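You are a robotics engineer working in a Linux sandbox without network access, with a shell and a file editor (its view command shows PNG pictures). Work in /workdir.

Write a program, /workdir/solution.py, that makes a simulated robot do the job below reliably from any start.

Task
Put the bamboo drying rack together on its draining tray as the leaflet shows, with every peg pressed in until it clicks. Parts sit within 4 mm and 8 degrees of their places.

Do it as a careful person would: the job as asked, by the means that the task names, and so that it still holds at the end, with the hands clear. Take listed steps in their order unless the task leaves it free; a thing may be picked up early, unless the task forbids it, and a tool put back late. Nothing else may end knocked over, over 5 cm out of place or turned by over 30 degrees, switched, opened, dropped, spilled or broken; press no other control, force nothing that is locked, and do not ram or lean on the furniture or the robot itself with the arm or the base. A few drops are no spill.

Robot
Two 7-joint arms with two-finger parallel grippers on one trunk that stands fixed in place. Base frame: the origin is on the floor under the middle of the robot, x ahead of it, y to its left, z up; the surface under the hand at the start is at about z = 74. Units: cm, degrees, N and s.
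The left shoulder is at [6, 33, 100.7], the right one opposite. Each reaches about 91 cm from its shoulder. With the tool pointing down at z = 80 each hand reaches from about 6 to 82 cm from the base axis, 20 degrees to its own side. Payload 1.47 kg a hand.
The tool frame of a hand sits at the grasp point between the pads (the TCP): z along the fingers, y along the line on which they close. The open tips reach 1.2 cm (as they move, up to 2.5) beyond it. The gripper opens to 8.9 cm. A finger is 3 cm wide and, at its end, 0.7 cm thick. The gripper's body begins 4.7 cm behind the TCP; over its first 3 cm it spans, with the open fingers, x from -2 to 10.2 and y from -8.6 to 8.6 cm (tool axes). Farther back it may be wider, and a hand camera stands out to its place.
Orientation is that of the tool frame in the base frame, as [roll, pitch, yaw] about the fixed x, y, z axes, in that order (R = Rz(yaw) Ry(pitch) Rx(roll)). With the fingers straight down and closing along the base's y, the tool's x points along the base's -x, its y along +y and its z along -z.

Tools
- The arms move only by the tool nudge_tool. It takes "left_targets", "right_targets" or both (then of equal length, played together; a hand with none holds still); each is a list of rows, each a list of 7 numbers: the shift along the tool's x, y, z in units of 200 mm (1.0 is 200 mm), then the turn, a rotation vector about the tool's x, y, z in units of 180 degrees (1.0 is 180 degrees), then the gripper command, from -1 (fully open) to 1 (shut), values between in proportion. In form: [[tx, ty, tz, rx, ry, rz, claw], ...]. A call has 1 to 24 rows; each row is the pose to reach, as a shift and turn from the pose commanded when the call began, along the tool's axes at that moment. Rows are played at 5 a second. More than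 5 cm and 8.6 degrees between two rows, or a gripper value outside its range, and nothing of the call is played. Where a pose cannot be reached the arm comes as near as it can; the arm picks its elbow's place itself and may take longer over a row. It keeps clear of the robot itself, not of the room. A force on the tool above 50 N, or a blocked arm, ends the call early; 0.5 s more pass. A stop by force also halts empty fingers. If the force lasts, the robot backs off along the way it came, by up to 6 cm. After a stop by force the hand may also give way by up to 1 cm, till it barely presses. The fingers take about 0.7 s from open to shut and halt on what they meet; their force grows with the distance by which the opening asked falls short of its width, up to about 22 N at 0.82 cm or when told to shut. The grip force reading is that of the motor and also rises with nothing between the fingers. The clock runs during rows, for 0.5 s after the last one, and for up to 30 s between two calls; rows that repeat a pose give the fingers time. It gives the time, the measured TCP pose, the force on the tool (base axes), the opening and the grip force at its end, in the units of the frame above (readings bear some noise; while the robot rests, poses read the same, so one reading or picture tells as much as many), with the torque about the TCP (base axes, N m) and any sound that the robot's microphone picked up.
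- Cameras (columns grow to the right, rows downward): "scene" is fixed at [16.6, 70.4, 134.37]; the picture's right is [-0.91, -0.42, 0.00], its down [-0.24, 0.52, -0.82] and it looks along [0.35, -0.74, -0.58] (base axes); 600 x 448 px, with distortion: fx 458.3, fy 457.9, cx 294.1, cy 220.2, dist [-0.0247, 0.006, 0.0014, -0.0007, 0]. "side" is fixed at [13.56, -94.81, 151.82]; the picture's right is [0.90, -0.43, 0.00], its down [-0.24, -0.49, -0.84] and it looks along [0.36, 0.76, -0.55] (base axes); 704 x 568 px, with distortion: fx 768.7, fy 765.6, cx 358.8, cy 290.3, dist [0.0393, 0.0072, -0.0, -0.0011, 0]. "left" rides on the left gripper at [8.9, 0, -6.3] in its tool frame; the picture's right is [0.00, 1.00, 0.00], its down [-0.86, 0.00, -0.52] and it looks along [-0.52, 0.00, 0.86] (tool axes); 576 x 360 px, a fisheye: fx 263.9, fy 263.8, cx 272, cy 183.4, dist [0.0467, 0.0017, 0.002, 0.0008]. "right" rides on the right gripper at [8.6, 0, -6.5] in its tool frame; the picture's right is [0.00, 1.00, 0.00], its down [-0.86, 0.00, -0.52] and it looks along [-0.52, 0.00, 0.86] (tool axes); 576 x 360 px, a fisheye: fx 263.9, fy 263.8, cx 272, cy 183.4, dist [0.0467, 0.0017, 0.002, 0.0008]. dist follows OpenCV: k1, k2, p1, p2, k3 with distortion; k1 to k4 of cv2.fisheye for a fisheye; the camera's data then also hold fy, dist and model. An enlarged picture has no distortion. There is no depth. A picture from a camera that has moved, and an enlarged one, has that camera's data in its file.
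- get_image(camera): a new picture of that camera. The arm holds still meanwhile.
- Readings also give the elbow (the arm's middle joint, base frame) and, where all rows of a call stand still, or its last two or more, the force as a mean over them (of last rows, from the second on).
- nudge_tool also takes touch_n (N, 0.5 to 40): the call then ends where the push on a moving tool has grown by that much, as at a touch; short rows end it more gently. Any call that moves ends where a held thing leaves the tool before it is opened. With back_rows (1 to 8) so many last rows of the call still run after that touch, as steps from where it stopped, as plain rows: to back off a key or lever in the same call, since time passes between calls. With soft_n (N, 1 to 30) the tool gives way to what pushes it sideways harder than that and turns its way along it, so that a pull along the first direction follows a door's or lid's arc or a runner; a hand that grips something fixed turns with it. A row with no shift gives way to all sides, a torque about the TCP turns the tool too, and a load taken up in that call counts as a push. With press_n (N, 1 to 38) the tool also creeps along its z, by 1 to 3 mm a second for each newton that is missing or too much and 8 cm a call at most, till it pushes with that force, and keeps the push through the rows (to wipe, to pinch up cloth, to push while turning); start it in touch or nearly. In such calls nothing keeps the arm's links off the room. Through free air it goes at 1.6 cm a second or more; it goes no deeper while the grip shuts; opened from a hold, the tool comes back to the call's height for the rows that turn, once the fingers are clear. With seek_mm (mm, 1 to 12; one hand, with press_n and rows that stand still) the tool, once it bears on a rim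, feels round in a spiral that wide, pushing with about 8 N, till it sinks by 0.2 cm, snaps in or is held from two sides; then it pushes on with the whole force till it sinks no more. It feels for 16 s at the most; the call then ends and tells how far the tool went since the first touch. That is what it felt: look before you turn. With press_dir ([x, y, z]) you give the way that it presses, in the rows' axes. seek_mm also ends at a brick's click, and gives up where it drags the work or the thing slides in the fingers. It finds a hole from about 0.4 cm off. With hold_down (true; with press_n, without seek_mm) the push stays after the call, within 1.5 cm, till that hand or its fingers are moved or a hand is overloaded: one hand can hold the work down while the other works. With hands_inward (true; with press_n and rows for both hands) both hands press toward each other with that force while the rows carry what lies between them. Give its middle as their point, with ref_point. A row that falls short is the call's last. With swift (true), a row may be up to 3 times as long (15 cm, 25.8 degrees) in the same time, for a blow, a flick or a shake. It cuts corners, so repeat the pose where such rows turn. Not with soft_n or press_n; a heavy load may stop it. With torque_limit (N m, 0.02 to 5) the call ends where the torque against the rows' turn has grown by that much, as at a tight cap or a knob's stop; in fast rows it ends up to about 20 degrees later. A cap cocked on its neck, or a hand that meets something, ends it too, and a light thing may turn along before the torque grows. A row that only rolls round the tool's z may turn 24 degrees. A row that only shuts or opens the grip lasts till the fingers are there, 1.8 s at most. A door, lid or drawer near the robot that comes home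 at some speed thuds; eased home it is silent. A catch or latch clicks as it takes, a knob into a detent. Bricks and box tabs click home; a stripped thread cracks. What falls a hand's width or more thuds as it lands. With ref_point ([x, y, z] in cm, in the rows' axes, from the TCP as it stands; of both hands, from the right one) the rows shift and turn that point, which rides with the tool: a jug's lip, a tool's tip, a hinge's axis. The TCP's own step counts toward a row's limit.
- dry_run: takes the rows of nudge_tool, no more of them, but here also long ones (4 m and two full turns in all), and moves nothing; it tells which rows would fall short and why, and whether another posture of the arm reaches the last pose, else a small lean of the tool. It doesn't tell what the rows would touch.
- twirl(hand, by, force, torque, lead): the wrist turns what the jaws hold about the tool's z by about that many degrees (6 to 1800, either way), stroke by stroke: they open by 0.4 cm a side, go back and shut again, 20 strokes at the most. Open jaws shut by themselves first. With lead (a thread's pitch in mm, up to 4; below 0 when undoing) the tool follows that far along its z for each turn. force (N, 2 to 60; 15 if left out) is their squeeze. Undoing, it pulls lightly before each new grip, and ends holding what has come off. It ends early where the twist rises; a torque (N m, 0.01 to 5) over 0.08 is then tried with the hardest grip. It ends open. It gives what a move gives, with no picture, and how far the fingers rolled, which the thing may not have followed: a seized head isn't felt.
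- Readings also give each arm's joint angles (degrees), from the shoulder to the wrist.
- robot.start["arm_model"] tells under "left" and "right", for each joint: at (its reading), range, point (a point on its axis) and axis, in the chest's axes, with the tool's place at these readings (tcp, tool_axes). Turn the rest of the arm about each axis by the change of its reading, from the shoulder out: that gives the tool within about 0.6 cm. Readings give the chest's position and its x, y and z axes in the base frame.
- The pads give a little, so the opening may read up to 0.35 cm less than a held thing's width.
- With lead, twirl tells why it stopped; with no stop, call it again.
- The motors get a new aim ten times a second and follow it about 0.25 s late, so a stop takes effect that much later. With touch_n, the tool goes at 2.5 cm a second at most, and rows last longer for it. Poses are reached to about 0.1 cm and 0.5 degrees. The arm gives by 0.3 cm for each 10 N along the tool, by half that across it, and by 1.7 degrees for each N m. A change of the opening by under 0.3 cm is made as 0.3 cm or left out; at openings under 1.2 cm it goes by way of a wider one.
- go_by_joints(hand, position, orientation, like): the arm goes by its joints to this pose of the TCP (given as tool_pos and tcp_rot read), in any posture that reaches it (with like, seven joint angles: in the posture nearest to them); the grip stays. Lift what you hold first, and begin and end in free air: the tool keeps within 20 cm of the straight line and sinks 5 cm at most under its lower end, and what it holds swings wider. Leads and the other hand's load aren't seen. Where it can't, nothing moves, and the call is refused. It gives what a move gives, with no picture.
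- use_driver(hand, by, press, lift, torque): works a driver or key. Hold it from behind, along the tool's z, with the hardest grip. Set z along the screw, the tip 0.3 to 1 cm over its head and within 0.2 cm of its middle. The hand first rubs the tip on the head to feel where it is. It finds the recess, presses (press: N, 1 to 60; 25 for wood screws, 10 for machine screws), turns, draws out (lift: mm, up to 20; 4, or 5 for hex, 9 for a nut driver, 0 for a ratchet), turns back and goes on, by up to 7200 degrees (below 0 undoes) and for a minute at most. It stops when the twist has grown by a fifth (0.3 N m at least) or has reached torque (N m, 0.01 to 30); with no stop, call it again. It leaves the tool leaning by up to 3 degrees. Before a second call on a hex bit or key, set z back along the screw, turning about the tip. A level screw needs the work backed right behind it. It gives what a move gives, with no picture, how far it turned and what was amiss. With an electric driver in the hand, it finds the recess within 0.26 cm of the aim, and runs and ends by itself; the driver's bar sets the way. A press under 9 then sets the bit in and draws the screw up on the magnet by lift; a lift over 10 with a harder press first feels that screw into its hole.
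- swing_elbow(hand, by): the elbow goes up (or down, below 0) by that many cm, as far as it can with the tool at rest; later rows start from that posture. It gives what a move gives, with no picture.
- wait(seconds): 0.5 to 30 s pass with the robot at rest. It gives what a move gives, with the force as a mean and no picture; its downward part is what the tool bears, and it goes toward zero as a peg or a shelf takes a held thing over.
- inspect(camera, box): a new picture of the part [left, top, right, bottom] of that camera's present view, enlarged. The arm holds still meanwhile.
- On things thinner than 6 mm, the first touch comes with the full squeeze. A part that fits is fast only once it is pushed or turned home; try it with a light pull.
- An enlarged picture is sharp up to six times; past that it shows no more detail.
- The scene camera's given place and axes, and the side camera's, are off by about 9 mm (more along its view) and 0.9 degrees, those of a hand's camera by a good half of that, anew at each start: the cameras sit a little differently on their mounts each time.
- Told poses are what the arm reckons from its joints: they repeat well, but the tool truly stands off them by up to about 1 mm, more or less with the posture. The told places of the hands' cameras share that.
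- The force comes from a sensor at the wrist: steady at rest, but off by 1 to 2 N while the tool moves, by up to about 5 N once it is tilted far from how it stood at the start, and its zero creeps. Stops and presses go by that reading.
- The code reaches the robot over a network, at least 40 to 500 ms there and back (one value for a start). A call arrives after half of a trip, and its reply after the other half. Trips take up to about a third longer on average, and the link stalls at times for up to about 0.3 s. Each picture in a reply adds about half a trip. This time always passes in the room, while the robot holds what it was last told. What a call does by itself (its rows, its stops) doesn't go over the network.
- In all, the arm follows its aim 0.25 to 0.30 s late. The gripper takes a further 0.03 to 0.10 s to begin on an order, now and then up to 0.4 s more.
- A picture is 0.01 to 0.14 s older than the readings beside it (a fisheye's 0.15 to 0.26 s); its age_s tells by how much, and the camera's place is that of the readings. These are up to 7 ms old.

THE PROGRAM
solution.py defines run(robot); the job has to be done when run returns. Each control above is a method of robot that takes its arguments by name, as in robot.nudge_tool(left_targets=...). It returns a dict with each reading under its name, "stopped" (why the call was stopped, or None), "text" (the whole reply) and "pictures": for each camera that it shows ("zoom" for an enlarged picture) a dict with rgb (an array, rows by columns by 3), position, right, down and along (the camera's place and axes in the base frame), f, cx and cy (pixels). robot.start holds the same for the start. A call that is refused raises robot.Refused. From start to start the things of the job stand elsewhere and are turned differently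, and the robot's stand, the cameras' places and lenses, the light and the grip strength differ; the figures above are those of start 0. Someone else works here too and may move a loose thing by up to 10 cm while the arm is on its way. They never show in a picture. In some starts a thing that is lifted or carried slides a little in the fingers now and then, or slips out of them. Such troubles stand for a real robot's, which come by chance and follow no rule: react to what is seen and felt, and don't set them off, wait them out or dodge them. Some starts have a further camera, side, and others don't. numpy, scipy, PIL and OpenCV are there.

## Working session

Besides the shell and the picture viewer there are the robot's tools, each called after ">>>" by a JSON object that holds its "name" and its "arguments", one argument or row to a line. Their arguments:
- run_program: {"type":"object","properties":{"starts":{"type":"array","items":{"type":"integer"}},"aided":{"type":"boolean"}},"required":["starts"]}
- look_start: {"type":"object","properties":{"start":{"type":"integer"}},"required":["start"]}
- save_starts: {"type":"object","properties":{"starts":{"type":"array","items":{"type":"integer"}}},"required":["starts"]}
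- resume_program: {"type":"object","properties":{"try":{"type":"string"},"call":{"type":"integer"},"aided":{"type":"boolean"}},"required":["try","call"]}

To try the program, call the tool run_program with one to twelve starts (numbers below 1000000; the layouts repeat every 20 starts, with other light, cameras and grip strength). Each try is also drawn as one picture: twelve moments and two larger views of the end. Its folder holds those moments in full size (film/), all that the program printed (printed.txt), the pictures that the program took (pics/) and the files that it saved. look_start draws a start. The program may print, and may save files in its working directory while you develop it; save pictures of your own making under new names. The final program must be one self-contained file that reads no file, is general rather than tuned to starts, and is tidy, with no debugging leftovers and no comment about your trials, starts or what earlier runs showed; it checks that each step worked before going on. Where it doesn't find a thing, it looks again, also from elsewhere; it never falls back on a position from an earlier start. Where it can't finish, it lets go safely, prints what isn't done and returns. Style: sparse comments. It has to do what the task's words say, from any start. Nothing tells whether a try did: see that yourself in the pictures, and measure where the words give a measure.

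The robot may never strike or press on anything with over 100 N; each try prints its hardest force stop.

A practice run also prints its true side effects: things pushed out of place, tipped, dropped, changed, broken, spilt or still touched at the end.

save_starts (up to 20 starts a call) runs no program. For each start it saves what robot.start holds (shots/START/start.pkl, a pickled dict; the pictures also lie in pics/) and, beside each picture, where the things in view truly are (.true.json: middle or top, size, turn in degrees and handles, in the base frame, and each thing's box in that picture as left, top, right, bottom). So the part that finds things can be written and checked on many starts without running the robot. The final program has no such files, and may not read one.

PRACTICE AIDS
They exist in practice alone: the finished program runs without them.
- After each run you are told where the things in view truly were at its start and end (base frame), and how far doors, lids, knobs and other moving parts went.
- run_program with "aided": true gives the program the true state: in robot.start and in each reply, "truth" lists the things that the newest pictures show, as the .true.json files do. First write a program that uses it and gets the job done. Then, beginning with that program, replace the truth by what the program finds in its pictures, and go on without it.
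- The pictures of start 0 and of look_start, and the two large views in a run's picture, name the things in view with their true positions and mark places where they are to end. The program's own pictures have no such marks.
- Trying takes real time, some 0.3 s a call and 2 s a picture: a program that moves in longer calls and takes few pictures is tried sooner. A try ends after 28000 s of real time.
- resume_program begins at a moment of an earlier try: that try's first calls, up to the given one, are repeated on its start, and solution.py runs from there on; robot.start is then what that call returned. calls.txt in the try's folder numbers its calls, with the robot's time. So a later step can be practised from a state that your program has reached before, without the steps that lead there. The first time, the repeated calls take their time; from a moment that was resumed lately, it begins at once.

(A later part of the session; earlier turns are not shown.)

```bash
cd /workdir; cat dev/a_geom.py dev/b_shapes.py
```

```text
"""Assembles the bamboo drying rack: rails, slats, shelf, pegs, cup. Units: cm, degrees, N."""
import collections
import contextlib
import functools
import itertools

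import cv2
import numpy as np
from scipy.ndimage import uniform_filter
from scipy.spatial.transform import Rotation

UP = np.array([0.0, 0.0, 1.0])
DOWN_TOOL = np.diag([-1.0, 1.0, -1.0, 1.0])


class Trouble(Exception):
    """A step that did not work out and may be tried anew."""


def unit(v):
    v = np.asarray(v, float)
    return v / np.maximum(np.linalg.norm(v, axis=-1, keepdims=True), 1e-9)


def frame(position=(0, 0, 0), rotvec=(0, 0, 0)):
    T = np.eye(4)
    T[:3, :3] = cv2.Rodrigues(np.radians(np.asarray(rotvec, float)))[0]
    T[:3, 3] = position
    return T


def flat(x, y, z, yaw=0.0):
    return frame((x, y, z), (0, 0, yaw))


def inv(T):
    out = np.eye(4)
    out[:3, :3] = T[:3, :3].T
    out[:3, 3] = -T[:3, :3].T @ T[:3, 3]
    return out


def apply(T, points):
    return np.asarray(points, float) @ T[:3, :3].T + T[:3, 3]


def shifted(T, by):
    out = T.copy()
    out[:3, 3] += by
    return out


def raised(T, dz):
    return shifted(T, UP * dz)


def at_height(T, z):
    return raised(T, z - T[2, 3])


def rotvec_of(T):
    return Rotation.from_matrix(T[:3, :3]).as_rotvec(degrees=True)


def yaw_of(T):
    return np.degrees(np.arctan2(T[1, 0], T[0, 0]))


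def wrap(angle):
    return (angle + 180) % 360 - 180


def angle_between(a, b):
    return np.degrees(np.arccos(np.clip(unit(a) @ unit(b), -1, 1)))


def swing(a, b):
    """Rotation vector of the shortest turn from direction a to direction b."""
    return unit(np.cross(a, b)) * angle_between(a, b)


def swung(T, axis, position):
    """The pose at that position, turned the shortest way till its z lies along the axis."""
    out = frame(rotvec=swing(T[:3, 2], axis)) @ T
    out[:3, 3] = position
    return out


def gap(A, B):
    return np.linalg.norm(A[:3, 3] - B[:3, 3]), np.linalg.norm(rotvec_of(inv(A) @ B))


# ---------------------------------------------------------------- the kit

TABLE = 74.0
SHINE, COOL, WHITE, YELLOW = range(4)  # the picture channels in which an edge shows best
FLOOR = 0.4  # the tray's floor above the table
RAIL_Y = 6.0
NOTCH_X = (-10.6, -6.2, -1.8, 2.6)
SHELF_X = 8.8
HOLE_X = 3.0
TENON = 1.0


def box(x, y, z):
    return np.array([sorted(x), sorted(y), sorted(z)], float).T


def box_points(boxes, step):
    """Points all over the faces of the boxes."""
    out = []
    for lo, hi in boxes:
        axes = [np.linspace(a, b, int(np.ceil((b - a) / step)) + 1) for a, b in zip(lo, hi)]
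        grid = np.stack(np.meshgrid(*axes, indexing="ij"), -1).reshape(-1, 3)
        out.append(grid[((grid == lo) | (grid == hi)).any(1)])
    return np.vstack(out)


EDGE = np.dtype([(name, float, 3) for name in ("point", "tangent", "out", "face", "beyond")] + [("channel", int)])


def line_edge(a, b, out, face, channel=SHINE, step=0.5):
    """Samples along the edge of a face; `out` is the way out of that face."""
    a, b = np.array(a, float), np.array(b, float)
    length = np.linalg.norm(b - a)
    along = np.linspace(0.2, length - 0.2, max(4, int(length / step)))
    return [(a + unit(b - a) * t, unit(b - a), out, face, out, channel) for t in along]


def ring_edge(x, z, radius, outward, face_z, channel=SHINE):
    angles = np.linspace(0, 2 * np.pi, 2 * int(5 + 6 * radius), endpoint=False)
    return [(r * radius + (x, 0, z), np.cross(UP, r), outward * r, face_z * UP, outward * r, channel)
            for r in np.c_[np.cos(angles), np.sin(angles), 0 * angles]]


def silhouette(edges):
    """The same edges, for where only one of their two faces is seen."""
    return [(point, tangent, unit(np.add(face, beyond)), face, beyond, YELLOW)
            for point, tangent, _, face, beyond, _ in edges]


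class Shape:
    """Boxes for hiding and clearance, points well inside, and edges to match in pictures."""
    round = bamboo = False
    hides = False  # whether it stands tall enough to hide parts
    steep = 0.15  # how squarely a face has to look at the camera

    def __init__(self, name, size, boxes, edges=(), core=(), step=0.6):
        self.name, self.size = name, np.array(size, float)
        self.boxes = np.array(boxes)
        self.edges = np.array(list(edges), EDGE)
        self.core = np.array(core, float)
        self.skin = box_points(self.boxes, step)

    def shown(self, edges, eyes, ups):
        """For each eye and upward direction in the shape's frame: which edges show."""
        rays = unit(eyes[:, None] - edges["point"])
        face, beyond = (rays * edges["face"]).sum(2), (rays * edges["beyond"]).sum(2)
        lit = (edges["channel"] != SHINE) | (ups @ edges["face"].T > 0.6)
        return np.where(edges["channel"] == YELLOW, face * beyond < 0, (face > self.steep) & lit)

    def outline(self, pose, eye):
        return self.edges[self.shown(self.edges, apply(inv(pose), [eye]), pose[2:3, :3])[0]]


class Bar(Shape):
    """A bar along x, with notches (middle, width) cut into its top or, at a depth below 0, its underside."""
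    bamboo = hides = True

    def __init__(self, name, size, notches, depth, holes=(), hole_radius=0.0):
        hx, hy, hz = np.array(size) / 2
        s = np.sign(depth)
        cuts = [-hx] + [x + k * w / 2 for x, w in notches for k in (-1, 1)] + [hx]
        floor = s * hz - depth
        boxes = [box((-hx, hx), (-hy, hy), (-s * hz, floor))]
        corners = []  # the two ends of an edge and the two faces that meet there
        for k in (-1, 1):
            corners += [((-hx, k * hy, -s * hz), (hx, k * hy, -s * hz), (0, k, 0), (0, 0, -s)),
                        ((k * hx, -hy, -s * hz), (k * hx, hy, -s * hz), (k, 0, 0), (0, 0, -s))]
        for i, (a, b) in enumerate(zip(cuts, cuts[1:])):
            z = floor if i % 2 else s * hz
            corners += [((a, k * hy, z), (b, k * hy, z), (0, k, 0), (0, 0, s)) for k in (-1, 1)]
            if i % 2:
                continue
            boxes.append(box((a, b), (-hy, hy), (floor, z)))
            for x, k in ((a, -1), (b, 1)):
                foot, chamfer = (floor, 0.05 * (depth > 0)) if abs(x) < hx else (-z, 0)
                corners.append(((x - k * chamfer, -hy, z), (x - k * chamfer, hy, z), (k, 0, 0), (0, 0, s)))
                if abs(z - foot) > 0.5:
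                    corners += [((x, j * hy, foot), (x, j * hy, z), (k, 0, 0), (0, j, 0)) for j in (-1, 1)]
        edges = []
        for a, b, one, other in corners:
            step = 0.5 if a[0] != b[0] else 0.25
            line = line_edge(a, b, one, other, step=step)
            edges += line + line_edge(a, b, other, one, step=step) + silhouette(line)
        for x, k in itertools.product(holes, (-1, 1)):
            edges += ring_edge(x, k * hz, hole_radius, -1, k)
        along = np.array([0.9, -0.9, 0.45, -0.45, 0.7, -0.7, 0.2, -0.2]) * hx
        core = [(x, 0, 0) for x in along if hole_radius < 1 or abs(x) > 3]
        super().__init__(name, size, boxes, edges, core)
        self.period = 360 if depth > 0 else 180


class Rod(Shape):
    """A round thing along z. Its edges are given in a frame whose x points at the eye."""
    round = hides = True
    period = 360

    def __init__(self, name, steps, edges, core=()):
        boxes = [box((-radius * a, radius * a), (-radius * b, radius * b), span)
                 for radius, span in steps for a, b in ((0.95, 0.4), (0.4, 0.95), (0.72, 0.72))]
        radius, (_, top) = steps[0]
        super().__init__(name, (2 * radius, 2 * radius, 2 * top), boxes, edges, core)


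def flanks(radius, low, high, channel):
    return [(point, tangent, out, (1, 0, 0), (-1, 0, 0), channel) for k in (-1, 1)
            for point, tangent, out, *_ in line_edge((0, k * radius, low), (0, k * radius, high), (0, k, 0), UP, step=0.3)]


class Peg(Rod):
    bamboo = True
    steep = 0.7

    def __init__(self, radius=0.64, half=4.25, tenon_radius=0.4):
        shoulder = TENON - half
        edges = flanks(radius, shoulder, half - 0.2, YELLOW) + flanks(tenon_radius, -half, shoulder, YELLOW)
        edges += ring_edge(0, half - 0.05, radius - 0.04, 1, 1) + silhouette(ring_edge(0, half - 0.05, radius, 1, 1))
        edges += silhouette(ring_edge(0, shoulder, radius, 1, -1) + ring_edge(0, -half, tenon_radius - 0.1, 1, -1))
        core = [(0, 0, z) for z in (3.4, -2.7, 1.2, -1.2, 2.3)]
        super().__init__("peg", [(radius, (shoulder, half)), (tenon_radius, (-half, shoulder))], edges, core)


class Cup(Rod):
    def __init__(self, radius=2.2, half=5.0):
        edges = ring_edge(0, half, radius, 1, 1, WHITE) + ring_edge(0, half, radius - 0.3, -1, 1, WHITE)
        edges += flanks(radius, -half, half, WHITE)
        edges += [(point, tangent, end, out, end, WHITE)
                  for k in (-1, 1) for point, tangent, out, end, *_ in ring_edge(0, k * half, radius, 1, k)]
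        core = [(x, y, z) for x, y in ((0, 1.5), (0, -1.5), (1.5, 0), (-1.5, 0)) for z in (4, -4)]
        super().__init__("cup", [(radius, (-half, half))], edges, core)

    def shown(self, edges, eyes, ups):
        """Only what faces up is white; an upright face takes on the table's colour."""
        return super().shown(edges, eyes, ups) & (ups @ edges["face"].T > 0.5)


class Leaflet(Shape):
    """The card that stands behind the tray, from the middle of its lower edge, with y up its face."""
    hides = True

    def __init__(self, half=21.0, height=30.0):
        edges = line_edge((-half, 0, 0), (half, 0, 0), (0, -1, 0), UP, WHITE, 1.0)
        for k in (-1, 1):
            edges += line_edge((k * half, 0, 0), (k * half, 10, 0), (k, 0, 0), UP, WHITE)
        super().__init__("leaflet", (2 * half, height, 1), [box((-half, half), (0, height), (-1, 0))], edges, step=2.0)


class Tray(Shape):
    """The tray, from the middle of its underside, with x along the rails."""
    period = 180

    def __init__(self, hx=14.036, hy=9.518, rim=1.40, wall=1.52, inner=0.796, outer=1.107, end=13.126, bead=0.175):
        boxes = [box((-13.8, 13.8), (-9.3, 9.3), (0, FLOOR))]
        edges = []
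        x, y, z = hx - bead, hy - bead, rim - bead
        for k in (-1, 1):
            boxes += [box((-13, 13), (k * 9.25, k * 9.45), (0, z)), box((k * 13.75, k * 13.95), (-8.5, 8.5), (0, z))]
            edges += line_edge((-12.6, k * y, z), (12.6, k * y, z), (0, k, 0), UP, COOL)
            edges += line_edge((k * x, -8.1, z), (k * x, 8.1, z), (k, 0, 0), UP, COOL)
            for c in (-RAIL_Y, RAIL_Y):
                boxes.append(box((k * end, k * 13.5), (c - outer, c + outer), (0, wall)))
                edges += line_edge((k * end, c - 0.7, wall), (k * end, c + 0.7, wall), (-k, 0, 0), UP, WHITE)
                for j in (-1, 1):
                    boxes.append(box((k * 11, k * end), (c + j * inner, c + j * outer), (0, wall)))
                    for d, out in ((inner, -j), (outer, j)):
                        edges += line_edge((k * 11.1, c + j * d, wall), (k * 12.9, c + j * d, wall),
                                           (0, out, 0), UP, WHITE, step=0.3)
        core = [(x, y, 0) for x in (12.3, -12.3, 6, -6) for y in (8, -8, 0)]
        super().__init__("tray", (28, 19, rim), boxes, edges, core)
        self.bead = bead

    def shown(self, edges, eyes, ups):
        toward = (unit(eyes[:, None] - edges["point"]) * edges["out"]).sum(2)
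        return np.where(edges["channel"] == COOL, toward < 0.15, toward > 0.08)

    def outline(self, pose, eye):
        edges = super().outline(pose, eye)
        side = unit(np.cross(edges["tangent"], edges["point"] - apply(inv(pose), eye)))
        side *= np.sign((side * (edges["out"] + UP)).sum(1))[:, None]
        edges["point"] += self.bead * side * (edges["channel"] == COOL)[:, None]
        return edges


TRAY = Tray()
RAIL = Bar("rail", (26, 1.4, 3.2), [(x, 1.92) for x in NOTCH_X] + [(SHELF_X, 5.76)], 1.0)
SLAT = Bar("slat", (17, 1.8, 2.0), [(-RAIL_Y, 1.56), (RAIL_Y, 1.56)], -0.4, (-HOLE_X, HOLE_X), 0.43)
SHELF = Bar("shelf", (17, 5.6, 1.6), [(-RAIL_Y, 1.56), (RAIL_Y, 1.56)], -0.4, (0,), 2.32)
PEG = Peg()
CUP = Cup()
LEAFLET = Leaflet()
BLOCK = Shape("peg block", (18.5, 9.5, 1.9), [box((-9.25, 9.25), (-4.75, 4.75), (0, 1.9))])


class Thing:
    def __init__(self, shape, pose):
        self.shape, self.pose = shape, pose
        self.offset = None  # its pose in the tool's frame while it is held
        self.origin = pose  # where it was last picked up
        self.share = None  # how well the last picture bore it out, if that showed it
        self.failures = collections.Counter()  # by arm

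    @property
    def place(self):
        return self.pose[:3, 3]


def tip_reach(width):
    """How far the fingertips stand beyond the TCP; they swing on links 5.5 cm long."""
    return np.sqrt(5.5 ** 2 - ((width - 2) / 2) ** 2) - 3.02


def finger_boxes(width):
    e, w = tip_reach(width), width / 2
    out = []
    for k in (-1, 1):
        out += [box((-1.55, 1.55), (k * w, k * (w + 0.7)), (e - 4.0, e)),
                box((-1.0, 1.0), (k * w, k * (w + 1.35)), (e - 4.0, e - 0.7)),
                box((-1.3, 1.3), (k * w, k * (w + 2.0)), (e - 5.4, e - 4.0)),
                box((-1.5, 1.5), (k * min(w + 0.3, 1.5), k * (w + 3.4)), (-7.0, e - 5.4))]
    return np.array(out)


BODY_BOXES = np.array([box((-2.3, 2.3), (-6.2, 6.2), (-7.7, -4.7)), box((-5.8, 3.8), (-5.2, 5.2), (-14, -7.7)),
                       box((-5, 5), (-5, 5), (-30, -14)), box((6.5, 11), (-2.2, 2.2), (-9.8, -4.9)),
                       box((3, 8), (-1, 1), (-13, -7.7))])


def hand_boxes(width):
    """The whole hand, with a margin round its body."""
    return np.vstack([finger_boxes(width), BODY_BOXES + [[-0.6], [0.6]]])


class Hand(Shape):
    hides = True

    def __init__(self, width):
        super().__init__("hand", (0, 0, 0), np.vstack([finger_boxes(width), BODY_BOXES]), step=0.8)
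```

```bash
cd /workdir; cat dev/c_vision.py dev/d_arm.py
```

```text
# ---------------------------------------------------------------- seeing

TABLE_COLOUR = np.array([140, 120, 98], np.float32)


def sample(image, uv):
    pts = np.ascontiguousarray(uv.reshape(-1, 2), np.float32)
    pad = -len(pts) % 1024
    grid = np.vstack([pts, np.zeros((pad, 2), np.float32)]).reshape(-1, 1024, 2)
    if not len(grid):
        return np.zeros(uv.shape[:-1] + image.shape[2:], np.float32)
    values = cv2.remap(image, grid, None, cv2.INTER_LINEAR, borderMode=cv2.BORDER_REPLICATE)
    return values.reshape(-1, *image.shape[2:])[:len(pts)].reshape(uv.shape[:-1] + image.shape[2:])


def hidden(eye, points, pose, boxes, grow, depth=1):
    """Which points lie behind one of the boxes, seen from the eye; with a greater depth, also before them."""
    back = inv(pose)
    origin = apply(back, eye)
    ray = apply(back, points) - origin
    ray = np.where(np.abs(ray) < 1e-9, 1e-9, ray)[:, None]
    a, b = (boxes[:, 0] - grow - origin) / ray, (boxes[:, 1] + grow - origin) / ray
    enter, leave = np.minimum(a, b).max(2), np.maximum(a, b).min(2)
    return ((enter < leave) & (enter < depth) & (leave > 0)).any(1)


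class Camera:
    """What is learnt about one hand's camera: how it sits on its mount, and its colour balance."""

    def __init__(self):
        self.error = np.eye(4)
        self.gains = None


class View:
    def __init__(self, picture, camera, tool, width):
        self.camera, self.tool, self.lens = camera, tool, picture
        self.told = camera_pose(picture)
        self.slack = np.eye(4)
        self.fingers = finger_boxes(width)
        rgb = cv2.GaussianBlur(np.asarray(picture["rgb"], np.float32), (0, 0), 0.7)
        h, w, _ = rgb.shape
        x, y = np.meshgrid(np.arange(w), np.arange(h))
        usable = (x > 3) & (y > 3) & (x < w - 4) & (y < h - 4)
        usable &= np.hypot(x - picture["cx"], y - picture["cy"]) < 1.1 * picture["f"]
        self.usable = usable.astype(np.float32)
        if camera.gains is None:
            camera.gains = TABLE_COLOUR / self.table_colour(rgb)
        r, g, b = np.moveaxis(rgb * camera.gains, 2, 0)
        self.channels = np.dstack([r + g - 1.3 * b, 2 * (b - r), 1.5 * b, 2.5 * (g - 1.22 * b)])

    @property
    def pose(self):
        return self.told @ self.camera.error @ self.slack

    @property
    def eye(self):
        return self.pose[:3, 3]

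    def project(self, points):
        pose, lens = self.pose, self.lens
        d = (points - pose[:3, 3]) @ pose[:3, :3]
        r = np.hypot(d[..., 0], d[..., 1]) + 1e-9
        angle = np.minimum(np.arctan2(r, d[..., 2]), 1.5)
        a2, k = angle * angle, lens["dist"]
        scale = angle * (1 + a2 * (k[0] + a2 * (k[1] + a2 * (k[2] + a2 * k[3])))) / r
        return np.stack([lens["cx"] + lens["f"] * scale * d[..., 0], lens["cy"] + lens["fy"] * scale * d[..., 1]], -1)

    def free(self, things=()):
        """The part of the picture that neither the fingers nor these things take up."""
        mask = self.usable.copy()
        solids = [(t.pose, t.shape.boxes) for t in things if t.shape.hides]
        for pose, boxes in [(self.tool, self.fingers)] + solids:
            for one in boxes + [[-0.15], [0.15]]:
                for piece in pieces(one, 4.0):
                    uv = self.project(apply(pose, piece))
                    cv2.fillConvexPoly(mask, cv2.convexHull(uv.round().astype(np.int32)), 0)
        return mask

    def sees(self, points, things):
        seen = sample(self.usable, self.project(points)) > 0.99
        seen &= ~hidden(self.eye, points, self.tool, self.fingers, 0.08)
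        for thing in things:
            seen[seen] = ~hidden(self.eye, points[seen], thing.pose, thing.shape.boxes, -0.03)
        return seen

    def likeness(self, uv, shape):
        """From 0 to 1, how much these pixels have the shape's colour."""
        _, cool, white, yellow = np.moveaxis(sample(self.channels, uv), -1, 0)
        if shape is TRAY:
            return np.clip((cool + 45) / 20, 0, 1) * (white < 280)
        if shape is CUP:
            return np.clip((white - 130) / 40, 0, 1)
        return np.clip((yellow - 14) / 16, 0, 1)

    def table_colour(self, rgb):
        x, y = np.meshgrid(np.arange(42, 80.0), np.arange(-25, 40.0))
        uv = self.project(np.stack([x, y, 0 * x + TABLE], -1))
        colours = sample(rgb, uv)[sample(self.free(), uv) > 0.99]
        colours = colours[colours.max(1) > 40]
        warm = np.log((colours[:, 0] + 12) / (colours[:, 2] + 12))
        # The table is the commonest of the warm colours; the tray is bluer, floor and bamboo are yellower.
        levels = np.arange(0.1, 0.7, 0.01)
        votes = [np.sum(np.abs(warm - v) < 0.04) for v in levels]
        return np.median(colours[np.abs(warm - levels[np.argmax(votes)]) < 0.05], 0)


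def camera_pose(picture):
    u, _, vt = np.linalg.svd(np.c_[picture["right"], picture["down"], picture["along"]])
    pose = frame(picture["position"])
    pose[:3, :3] = u @ vt
    return pose


def pieces(one, length):
    """The corners of a box, cut into pieces short enough to stay straight in a fisheye's picture."""
    cuts = [np.linspace(a, b, int(np.ceil((b - a) / length)) + 1) for a, b in one.T]
    return [list(itertools.product(*spans)) for spans in itertools.product(*(zip(c, c[1:]) for c in cuts))]


def facing(poses, eye):
    """Poses of a round thing, turned about its axis so that x points at the eye."""
    out = poses.copy()
    z = poses[..., :3, 2]
    y = unit(np.cross(z, eye - poses[..., :3, 3] + (1e-4, 0, 0)))
    out[..., :3, 0], out[..., :3, 1] = np.cross(y, z), y
    return out


def visible_edges(view, thing, others):
    """The thing's edges that should show, in the base frame: points, tangents, ways out, channels."""
    pose = facing(thing.pose, view.eye) if thing.shape.round else thing.pose
    e = thing.shape.outline(pose, view.eye)
    points, tangents, outs = apply(pose, e["point"]), e["tangent"] @ pose[:3, :3].T, e["out"] @ pose[:3, :3].T
    others = [t for t in others if t is not thing]
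    seen = view.sees(points + 0.1 * outs, others) & view.sees(points, others + [thing] * (not thing.shape.round))
    rim = e["channel"] == YELLOW
    for other in others + [thing]:
        if other.shape.bamboo:  # bamboo has no silhouette before bamboo
            test = seen & rim
            beside = points[test] + 0.12 * outs[test] * (1 if other is thing else 2)
            seen[test] = ~hidden(view.eye, beside, other.pose, other.shape.boxes, 0, depth=9)
    return points[seen], tangents[seen], outs[seen], e["channel"][seen]


def match_edges(view, thing, others, reach):
    """For each visible edge point: the point, its normal in the picture, its channel, its offset and its strength."""
    points, tangents, outs, channel = visible_edges(view, thing, others)
    uv = view.project(points)
    along = unit(view.project(points + 0.01 * tangents) - uv)
    normals = np.c_[along[:, 1], -along[:, 0]]
    normals *= np.sign(((view.project(points + 0.01 * outs) - uv) * normals).sum(1))[:, None]
    steps = np.arange(-reach - 1.5, reach + 1.6, 0.5)
    line = uv[:, None] + steps[:, None] * normals[:, None]
    rows = np.arange(len(points))
    profile = sum(sample(view.channels, line + k * along[:, None])[rows, :, channel] for k in (-1, 0, 1)) / 3
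    slope, steps = profile[:, :-4] - profile[:, 4:], steps[2:-2]
    inner = slope[:, 1:-1]
    peaks = np.where((inner >= slope[:, :-2]) & (inner >= slope[:, 2:]), inner, 0)
    best = (peaks * np.exp(-0.5 * (steps[1:-1] / reach) ** 2)).argmax(1) + 1
    a, b, c = slope[rows, best - 1], slope[rows, best], slope[rows, best + 1]
    offsets = steps[best] + 0.25 * np.clip((a - c) / np.minimum(a - 2 * b + c, -1e-6), -1, 1)
    return points, normals, channel, offsets, np.clip((peaks[rows, best - 1] - 6) / 20, 0, 1)


def motion_rows(view, points, normals, origin, axes):
    """Pixels along the normals for each cm of shift along, and each degree of turn about, the axes."""
    uv = view.project(points)
    pull = np.stack([((view.project(points + 1e-3 * e) - uv) * normals).sum(1) * 1e3 for e in np.eye(3)], 1)
    return np.c_[pull @ axes, np.radians(np.cross(points - origin, pull) @ axes)]


def motion(step, origin, axes):
    """The move that shifts along the axes and turns about them at the origin."""
    move = frame(rotvec=axes @ step[3:])
    move[:3, 3] = origin - move[:3, :3] @ origin + axes @ step[:3]
    return move


RESTING = (1, 1, 0.03, 0.05, 0.05, 5)
LOOSE = (1, 1, 1, 5, 5, 5)
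PIXEL_NOISE = np.array([0.8, 0.8, 0.8, 1.5])  # by channel


def fit(views, things, others=(), sigma=RESTING, axes=np.eye(3), reaches=(4, 3, 2, 1.5), errors=()):
    """Moves the things as one till their edges lie on those in the views.

    Errors of the cameras' poses are fitted along; each is a transform, its freedom, and the views that it bears on.
    """
    others = list(things) + [t for t in others if t not in things]
    prior = np.concatenate([sigma] + [freedom for _, freedom, _ in errors]) ** -2.0
    origin, moved = things[0].place, np.zeros(6)
    for reach in reaches:
        blocks, offsets, weights = [], [], []
        for view, thing in itertools.product(views, things):
            points, normals, channel, off, weight = match_edges(view, thing, others, reach)
            rows = [motion_rows(view, points, normals, origin, axes)]
            if errors:
                own = -motion_rows(view, points, normals, view.eye, view.pose[:3, :3])
                rows += [own * (view in where) for _, _, where in errors]
            blocks.append(np.hstack(rows))
            offsets.append(off)
            weights.append(weight / PIXEL_NOISE[channel] ** 2)
        J, r, w = np.vstack(blocks), np.concatenate(offsets), np.concatenate(weights)
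        state = np.concatenate([moved] + [np.r_[T[:3, 3], rotvec_of(T)] for T, _, _ in errors])
        step = np.zeros(len(prior))
        for width in (1.0, 0.5, 0.3, 0.3):
            Jw = J.T * (w / (1 + ((r - J @ step) / (width * reach)) ** 2) ** 2)
            step = np.linalg.solve(Jw @ J + np.diag(prior), Jw @ r - prior * state)
        moved = moved + step[:6]
        move = motion(step[:6], origin, axes)
        origin = apply(move, origin)
        for thing in things:
            pose = move @ thing.pose
            thing.pose = swung(thing.pose, pose[:3, 2], pose[:3, 3]) if thing.shape.round else pose
        for (T, _, _), change in zip(errors, step[6:].reshape(-1, 2, 3)):
            T[:] = T @ frame(*change)


def fit_mount(views, tray):
    """Learns from its views of the tray how a camera sits on its mount."""
    errors = [(views[0].camera.error, [1] * 6, views)] + [(view.slack, [0.03] * 3 + [0.04] * 3, [view]) for view in views]
    fit(views, [tray], reaches=(12, 9, 6, 4, 3, 2, 1.5, 1.5), errors=errors)


def support(views, thing, others=()):
    """How well the pictures bear a thing out: the share of its edges found in place, and their number."""
    found = total = 0
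    for view in views:
        points, _, _, offsets, weights = match_edges(view, thing, others, 2)
        slack = np.maximum(1.2, 0.07 * view.lens["f"] / np.linalg.norm(points - view.eye, axis=1))
        found += np.sum(np.minimum(2 * weights, 1) * (np.abs(offsets) < slack))
        total += len(points)
    return found / max(total, 1), total


def contrast(views, shape, poses, margin, others=()):
    """For many poses at once: how much the inside stands out along the outline."""
    total, count = np.zeros(len(poses)), np.zeros(len(poses))
    edges = shape.edges[shape.edges["channel"] == COOL] if shape is TRAY else shape.edges
    edges = edges[np.random.default_rng(0).permutation(len(edges))[:70 if shape is TRAY else 400]]
    inward = min(margin, 0.15) if shape is CUP else margin
    for view in views:
        free, eye = view.free(others), view.eye
        for first in range(0, len(poses), 2000):
            part = slice(first, first + 2000)
            turned = facing(poses[part], eye) if shape.round else poses[part]
            turns, places = turned[:, :3, :3], turned[:, :3, 3]
            k, n = np.nonzero(shape.shown(edges, np.einsum("kij,ki->kj", turns, eye - places), turns[:, 2]))
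            points, outs = ((turns @ edges[name].T)[k, :, n] for name in ("point", "out"))
            inner, outer = (view.project(places[k] + points + d * outs) for d in (-inward, margin))
            step = (sample(view.channels, inner) - sample(view.channels, outer))[np.arange(len(n)), edges["channel"][n]]
            ok = (sample(free, inner) > 0.99) & (sample(free, outer) > 0.99)
            total[part] += np.bincount(k, np.tanh(step / 45) * ok, len(turns))
            count[part] += np.bincount(k, ok, len(turns))
    return total / (count + 15)


class Hull:
    """A grid over a box of space: where the views allow a thing of the shape's colour, and where they ask for one."""

    def __init__(self, views, shape, room, known):
        self.step, self.origin = 0.8 if shape is TRAY else 0.3, room[0]
        axes = [np.arange(a, b + 1e-6, self.step) for a, b in room.T]
        self.points = np.stack(np.meshgrid(*axes, indexing="ij"), -1)
        votes = []
        for view in views:
            uv = view.project(self.points)
            votes.append(np.where(sample(view.free(known), uv) > 0.99, view.likeness(uv, shape), 2))
        votes = np.sort(votes + [np.full(self.points.shape[:3], 2)], 0)
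        shown = (votes < 2).sum(0)
        # Of four views or more, one may have something else in front.
        self.miss = np.where(shown > 0, 1 - np.minimum(np.where(shown > 3, votes[1], votes[0]), 1), 0.3)
        if shape is not TRAY:  # the floor has the bamboo's colour, but all over
            width = int(9 / self.step)
            self.miss[uniform_filter(((self.miss < 0.5) & (shown > 0)) * 1.0, (width, width, 1)) > 0.75] = 1

    def miss_at(self, points):
        index = np.round((points - self.origin) / self.step).astype(int)
        return self.miss[tuple(np.clip(index, 0, np.array(self.miss.shape) - 1).T)]

    def fill(self, shape, turns):
        """The poses with these turns at which the shape lies within the hull."""
        anchors, out = self.points[self.miss < 0.5], []
        for turn in turns:
            spots = anchors - apply(turn, shape.core[0])
            misses = np.zeros(len(spots))
            for i, point in enumerate(apply(turn, shape.core)):
                misses += self.miss_at(spots + point)
                keep = misses < 0.7 + 0.1 * i
                spots, misses = spots[keep], misses[keep]
            out.append(poses_at(spots, turn))
        return np.concatenate(out)


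def poses_at(spots, turn):
    poses = np.tile(turn, (len(spots), 1, 1))
    poses[:, :3, 3] = spots
    return poses


def best_apart(poses, scores, shape, count):
    """The best poses that are not next to a better one."""
    found = []
    while len(found) < count and len(poses) and scores.max() > 0.2:
        best = poses[scores.argmax()]
        found.append(best)
        apart = np.linalg.norm(poses[:, :3, 3] - best[:3, 3], axis=1) > 1.5
        axes = [2] if shape.round else [0, 1, 2]
        apart |= (poses[:, :3, axes] * best[:3, axes]).sum(1).min(1) < 0.95
        poses, scores = poses[apart], scores[apart]
    return found


def search_upright(views, shape, area, level, count, known=()):
    """Likely poses, best first, of a shape that stands upright at this level within the area."""
    z = level + (0 if shape is TRAY else shape.size[2] / 2)
    reach = shape.size[2] / 2 if shape is PEG else 0
    hull = Hull(views, shape, box(*area, (z - reach, z + reach)), known)
    if shape is CUP:
        poses = poses_at(hull.points.reshape(-1, 3), np.eye(4))
    else:
        poses = hull.fill(shape, [flat(0, 0, 0, yaw) for yaw in range(0, 1 if shape.round else shape.period, 3)])
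        poses = poses[np.abs(poses[:, 2, 3] - z) < hull.step / 2]
        poses[:, 2, 3] = z
    return best_apart(poses, contrast(views, shape, poses, 0.7 if shape is TRAY else 0.35, known), shape, count)


def search_fallen(views, shape, area, count, known):
    """Likely poses, best first, of a part that lies in any way within the area."""
    hull = Hull(views, shape, box(*area, (TABLE + 0.6, TABLE + 9)), known)
    step = 80 / shape.size.max()
    along_x = frame(rotvec=(0, 90 * shape.round, 0))
    lines = hull.fill(shape, [flat(0, 0, 0, yaw) @ frame(rotvec=(0, pitch, 0)) @ along_x
                              for pitch in np.arange(0, 90 if shape.round else 35, step)
                              for yaw in np.arange(0, 360, step / np.cos(np.radians(pitch)))])
    if shape.round:
        ways = [np.eye(4), frame(rotvec=(180, 0, 0))]
    else:
        ways = [flat(0, 0, 0, yaw) @ frame(rotvec=(roll, 0, 0))
                for yaw in range(0, shape.period, 180) for roll in (0, 90, 180, 270)]
    lines = lines[np.random.default_rng(0).permutation(len(lines))[:40000 // len(ways)]]
    poses = np.concatenate([lines @ way for way in ways])
    return best_apart(poses, contrast(views, shape, poses, 0.35, known), shape, count)


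def slide_in(views, thing, others, spans, axes=np.eye(3), origin=None, margin=0.2):
    """Tries the thing on a grid of shifts and turns (span and step for each of six) and leaves it at the best."""
    ranges = [np.arange(-span, span + 1e-6, step) if span else [0] for span, step in spans]
    steps = np.array(list(itertools.product(*ranges)))
    origin = thing.place if origin is None else origin
    turns = Rotation.from_rotvec(steps[:, 3:] @ axes.T, degrees=True).as_matrix()
    poses = np.tile(np.eye(4), (len(steps), 1, 1))
    poses[:, :3, :3] = turns @ thing.pose[:3, :3]
    poses[:, :3, 3] = turns @ (thing.place - origin) + origin + steps[:, :3] @ axes.T
    scores = contrast(views, thing.shape, poses, margin, [t for t in others if t is not thing])
    scores -= 0.02 * np.sum((steps / [max(span, 1e-6) for span, _ in spans]) ** 2, 1)
    thing.pose = poses[scores.argmax()]


# ---------------------------------------------------------------- moving

OPEN = 8.87


class Arm:
    def __init__(self, robot, side):
        self.robot, self.side = robot, side
        self.sign = 1 if side == "left" else -1
        start = robot.start
        model = start["arm_model"][side]
        points = np.array(model["point"])
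        self.shoulder = points[1] @ np.array(start["chest axes"]) + start["chest position"]
        self.span = np.linalg.norm(points[3] - points[1]) + np.linalg.norm(points[4] - points[3])
        wrist = (points[5] - model["tcp"]) @ np.array(model["tool_axes"]).T
        self.wrist_back, self.wrist_aside = -wrist[2], np.hypot(*wrist[:2])
        self.camera = Camera()
        self.load = None
        self.clicked = False
        self.read(start)
        self.aim, self.settled, self.opening = self.pose, 1, OPEN
        self.idle_force = self.force
        self.mount = inv(self.pose) @ camera_pose(start["pictures"][side])

    def read(self, reply):
        self.pose = frame(reply[self.side + "_tool_pos"])
        self.pose[:3, :3] = Rotation.from_euler("xyz", reply[self.side + "_tcp_rot"], degrees=True).as_matrix()
        self.joints = np.array(reply[self.side + "_joint angles"])
        self.width = reply[self.side + "_width"]
        self.force = np.array(reply[self.side + "_ft_force"])
        self.listen(reply)
        if self.load:
            self.load.pose = self.pose @ self.load.offset

    @property
    def push(self):
        return self.force - self.idle_force

    def listen(self, reply):
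        self.clicked |= any(word in str(reply.get("heard")) for word in ("snap", "click"))

    def reach(self, tool):
        """How much of the arm's stretch is left at this pose, and about how far its last joint is turned."""
        x, y, z = apply(inv(tool), self.shoulder)
        spare = self.span - np.hypot(np.hypot(x, y) - self.wrist_aside, z + self.wrist_back)
        return spare, np.degrees(np.arctan2(-y, -x))

    def path(self, start, goal, twist, stride):
        """Straight steps to the goal, rolling the way round that the wrist allows."""
        lean = swing(start[:3, 2], goal[:3, 2])
        leant = swung(start, goal[:3, 2], goal[:3, 3])
        roll = rotvec_of(inv(leant) @ goal)[2]
        wanted = twist + wrap(self.reach(leant)[1] - twist) - self.reach(goal)[1]
        roll += 360 * round((wanted - roll) / 360)
        shift = goal[:3, 3] - start[:3, 3]
        n = int(np.ceil(max(1, np.linalg.norm(shift) / stride, np.hypot(np.linalg.norm(lean), roll) / 8)))
        steps = []
        for t in np.arange(1, n + 1) / n:
            steps.append(frame(rotvec=lean * t) @ start @ frame(rotvec=(0, 0, roll * t)))
            steps[-1][:3, 3] = start[:3, 3] + shift * t
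        return steps

    def route(self, goals, stride):
        twist = self.reach(self.aim)[1]
        twist += 360 * round((self.sign * self.joints[6] - twist) / 360)
        steps = [self.aim]
        for goal in goals:
            steps += self.path(steps[-1], goal, twist, stride)
            twist = self.reach(goal)[1]
        return steps[1:]

    def play(self, steps, **options):
        """Plays the poses as rows; tells whether nothing stopped them."""
        for part in np.array_split(steps, np.ceil(len(steps) / 24)):
            changes = inv(self.aim) @ part
            rows = [[*d[:3, 3] / 20, *rotvec_of(d) / 180, 1 - 2 * self.opening / OPEN] for d in changes]
            try:
                reply = self.robot.nudge_tool(**{self.side + "_targets": np.array(rows).tolist()}, **options)
            except self.robot.Refused as refusal:
                raise Trouble(refusal) from refusal
            self.read(reply)
            self.aim = part[-1]
            if reply["stopped"] or "press_n" in options or "as far as the arm can" in reply["text"]:
                self.aim, self.settled = self.pose, 0
            if reply["stopped"]:
                return False
        return True

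    def move(self, *goals, stride=4.0):
        """Goes through the goals in free air; tells whether it got there."""
        if not self.play(self.route(goals, stride) + [goals[-1]]):
            return False
        # Rows count from the commanded pose, which after a stop is known only through the readings.
        miss = inv(self.aim) @ self.pose
        distance, angle = gap(self.pose, goals[-1])
        self.settled = self.settled + 1 if distance < 0.15 and angle < 0.6 else 1
        self.aim = self.aim @ frame(miss[:3, 3] / self.settled, rotvec_of(miss) / self.settled)
        return distance < 0.6 and angle < 2.5

    def feel(self, *goals, force, stride):
        """Goes slowly through the goals; tells whether a touch of that force ended the move."""
        return not self.play(self.route(goals, stride) + [goals[-1]], touch_n=force)

    def feel_round(self):
        """Feels round for a hole on whose rim the load stands."""
        self.play([self.aim] * 4, press_n=8, seek_mm=5, press_dir=(-self.aim[2, :3]).tolist())

    def grip(self, opening):
        self.opening = opening
        self.play([self.aim] * 2)

    def look(self):
        reply = self.robot.get_image(camera=self.side)
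        self.listen(reply)
        return View(reply["pictures"][self.side], self.camera, self.pose, self.width)

    def looking(self, eye, target, heading):
        """The tool pose that puts the camera at `eye`, looking at the target."""
        camera = flat(0, 0, 0, heading) @ DOWN_TOOL @ self.mount
        return swung(camera, np.subtract(target, eye), eye) @ inv(self.mount)

    def park(self):
        """Takes the hand out of the way and brings the elbow back up if it has wandered."""
        home = flat(38, 42 * self.sign, TABLE + 32, 90 * self.sign) @ DOWN_TOOL
        arrived = self.move(raised(self.aim, max(0, TABLE + 24 - self.aim[2, 3])), home)
        if abs(self.joints[2]) > 35 or not arrived:
            x, y, _ = home[:3, 3] - self.shoulder
            like = [-self.sign * np.degrees(np.arctan2(y, x)), -25, 0, 125, 0, 80, self.sign * self.reach(home)[1]]
            orientation = Rotation.from_matrix(home[:3, :3]).as_euler("xyz", degrees=True)
            with contextlib.suppress(self.robot.Refused):
                self.read(self.robot.go_by_joints(hand=self.side, position=home[:3, 3].tolist(),
                                                  orientation=orientation.tolist(), like=np.array(like).tolist()))
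                self.aim, self.settled = self.pose, 0
```

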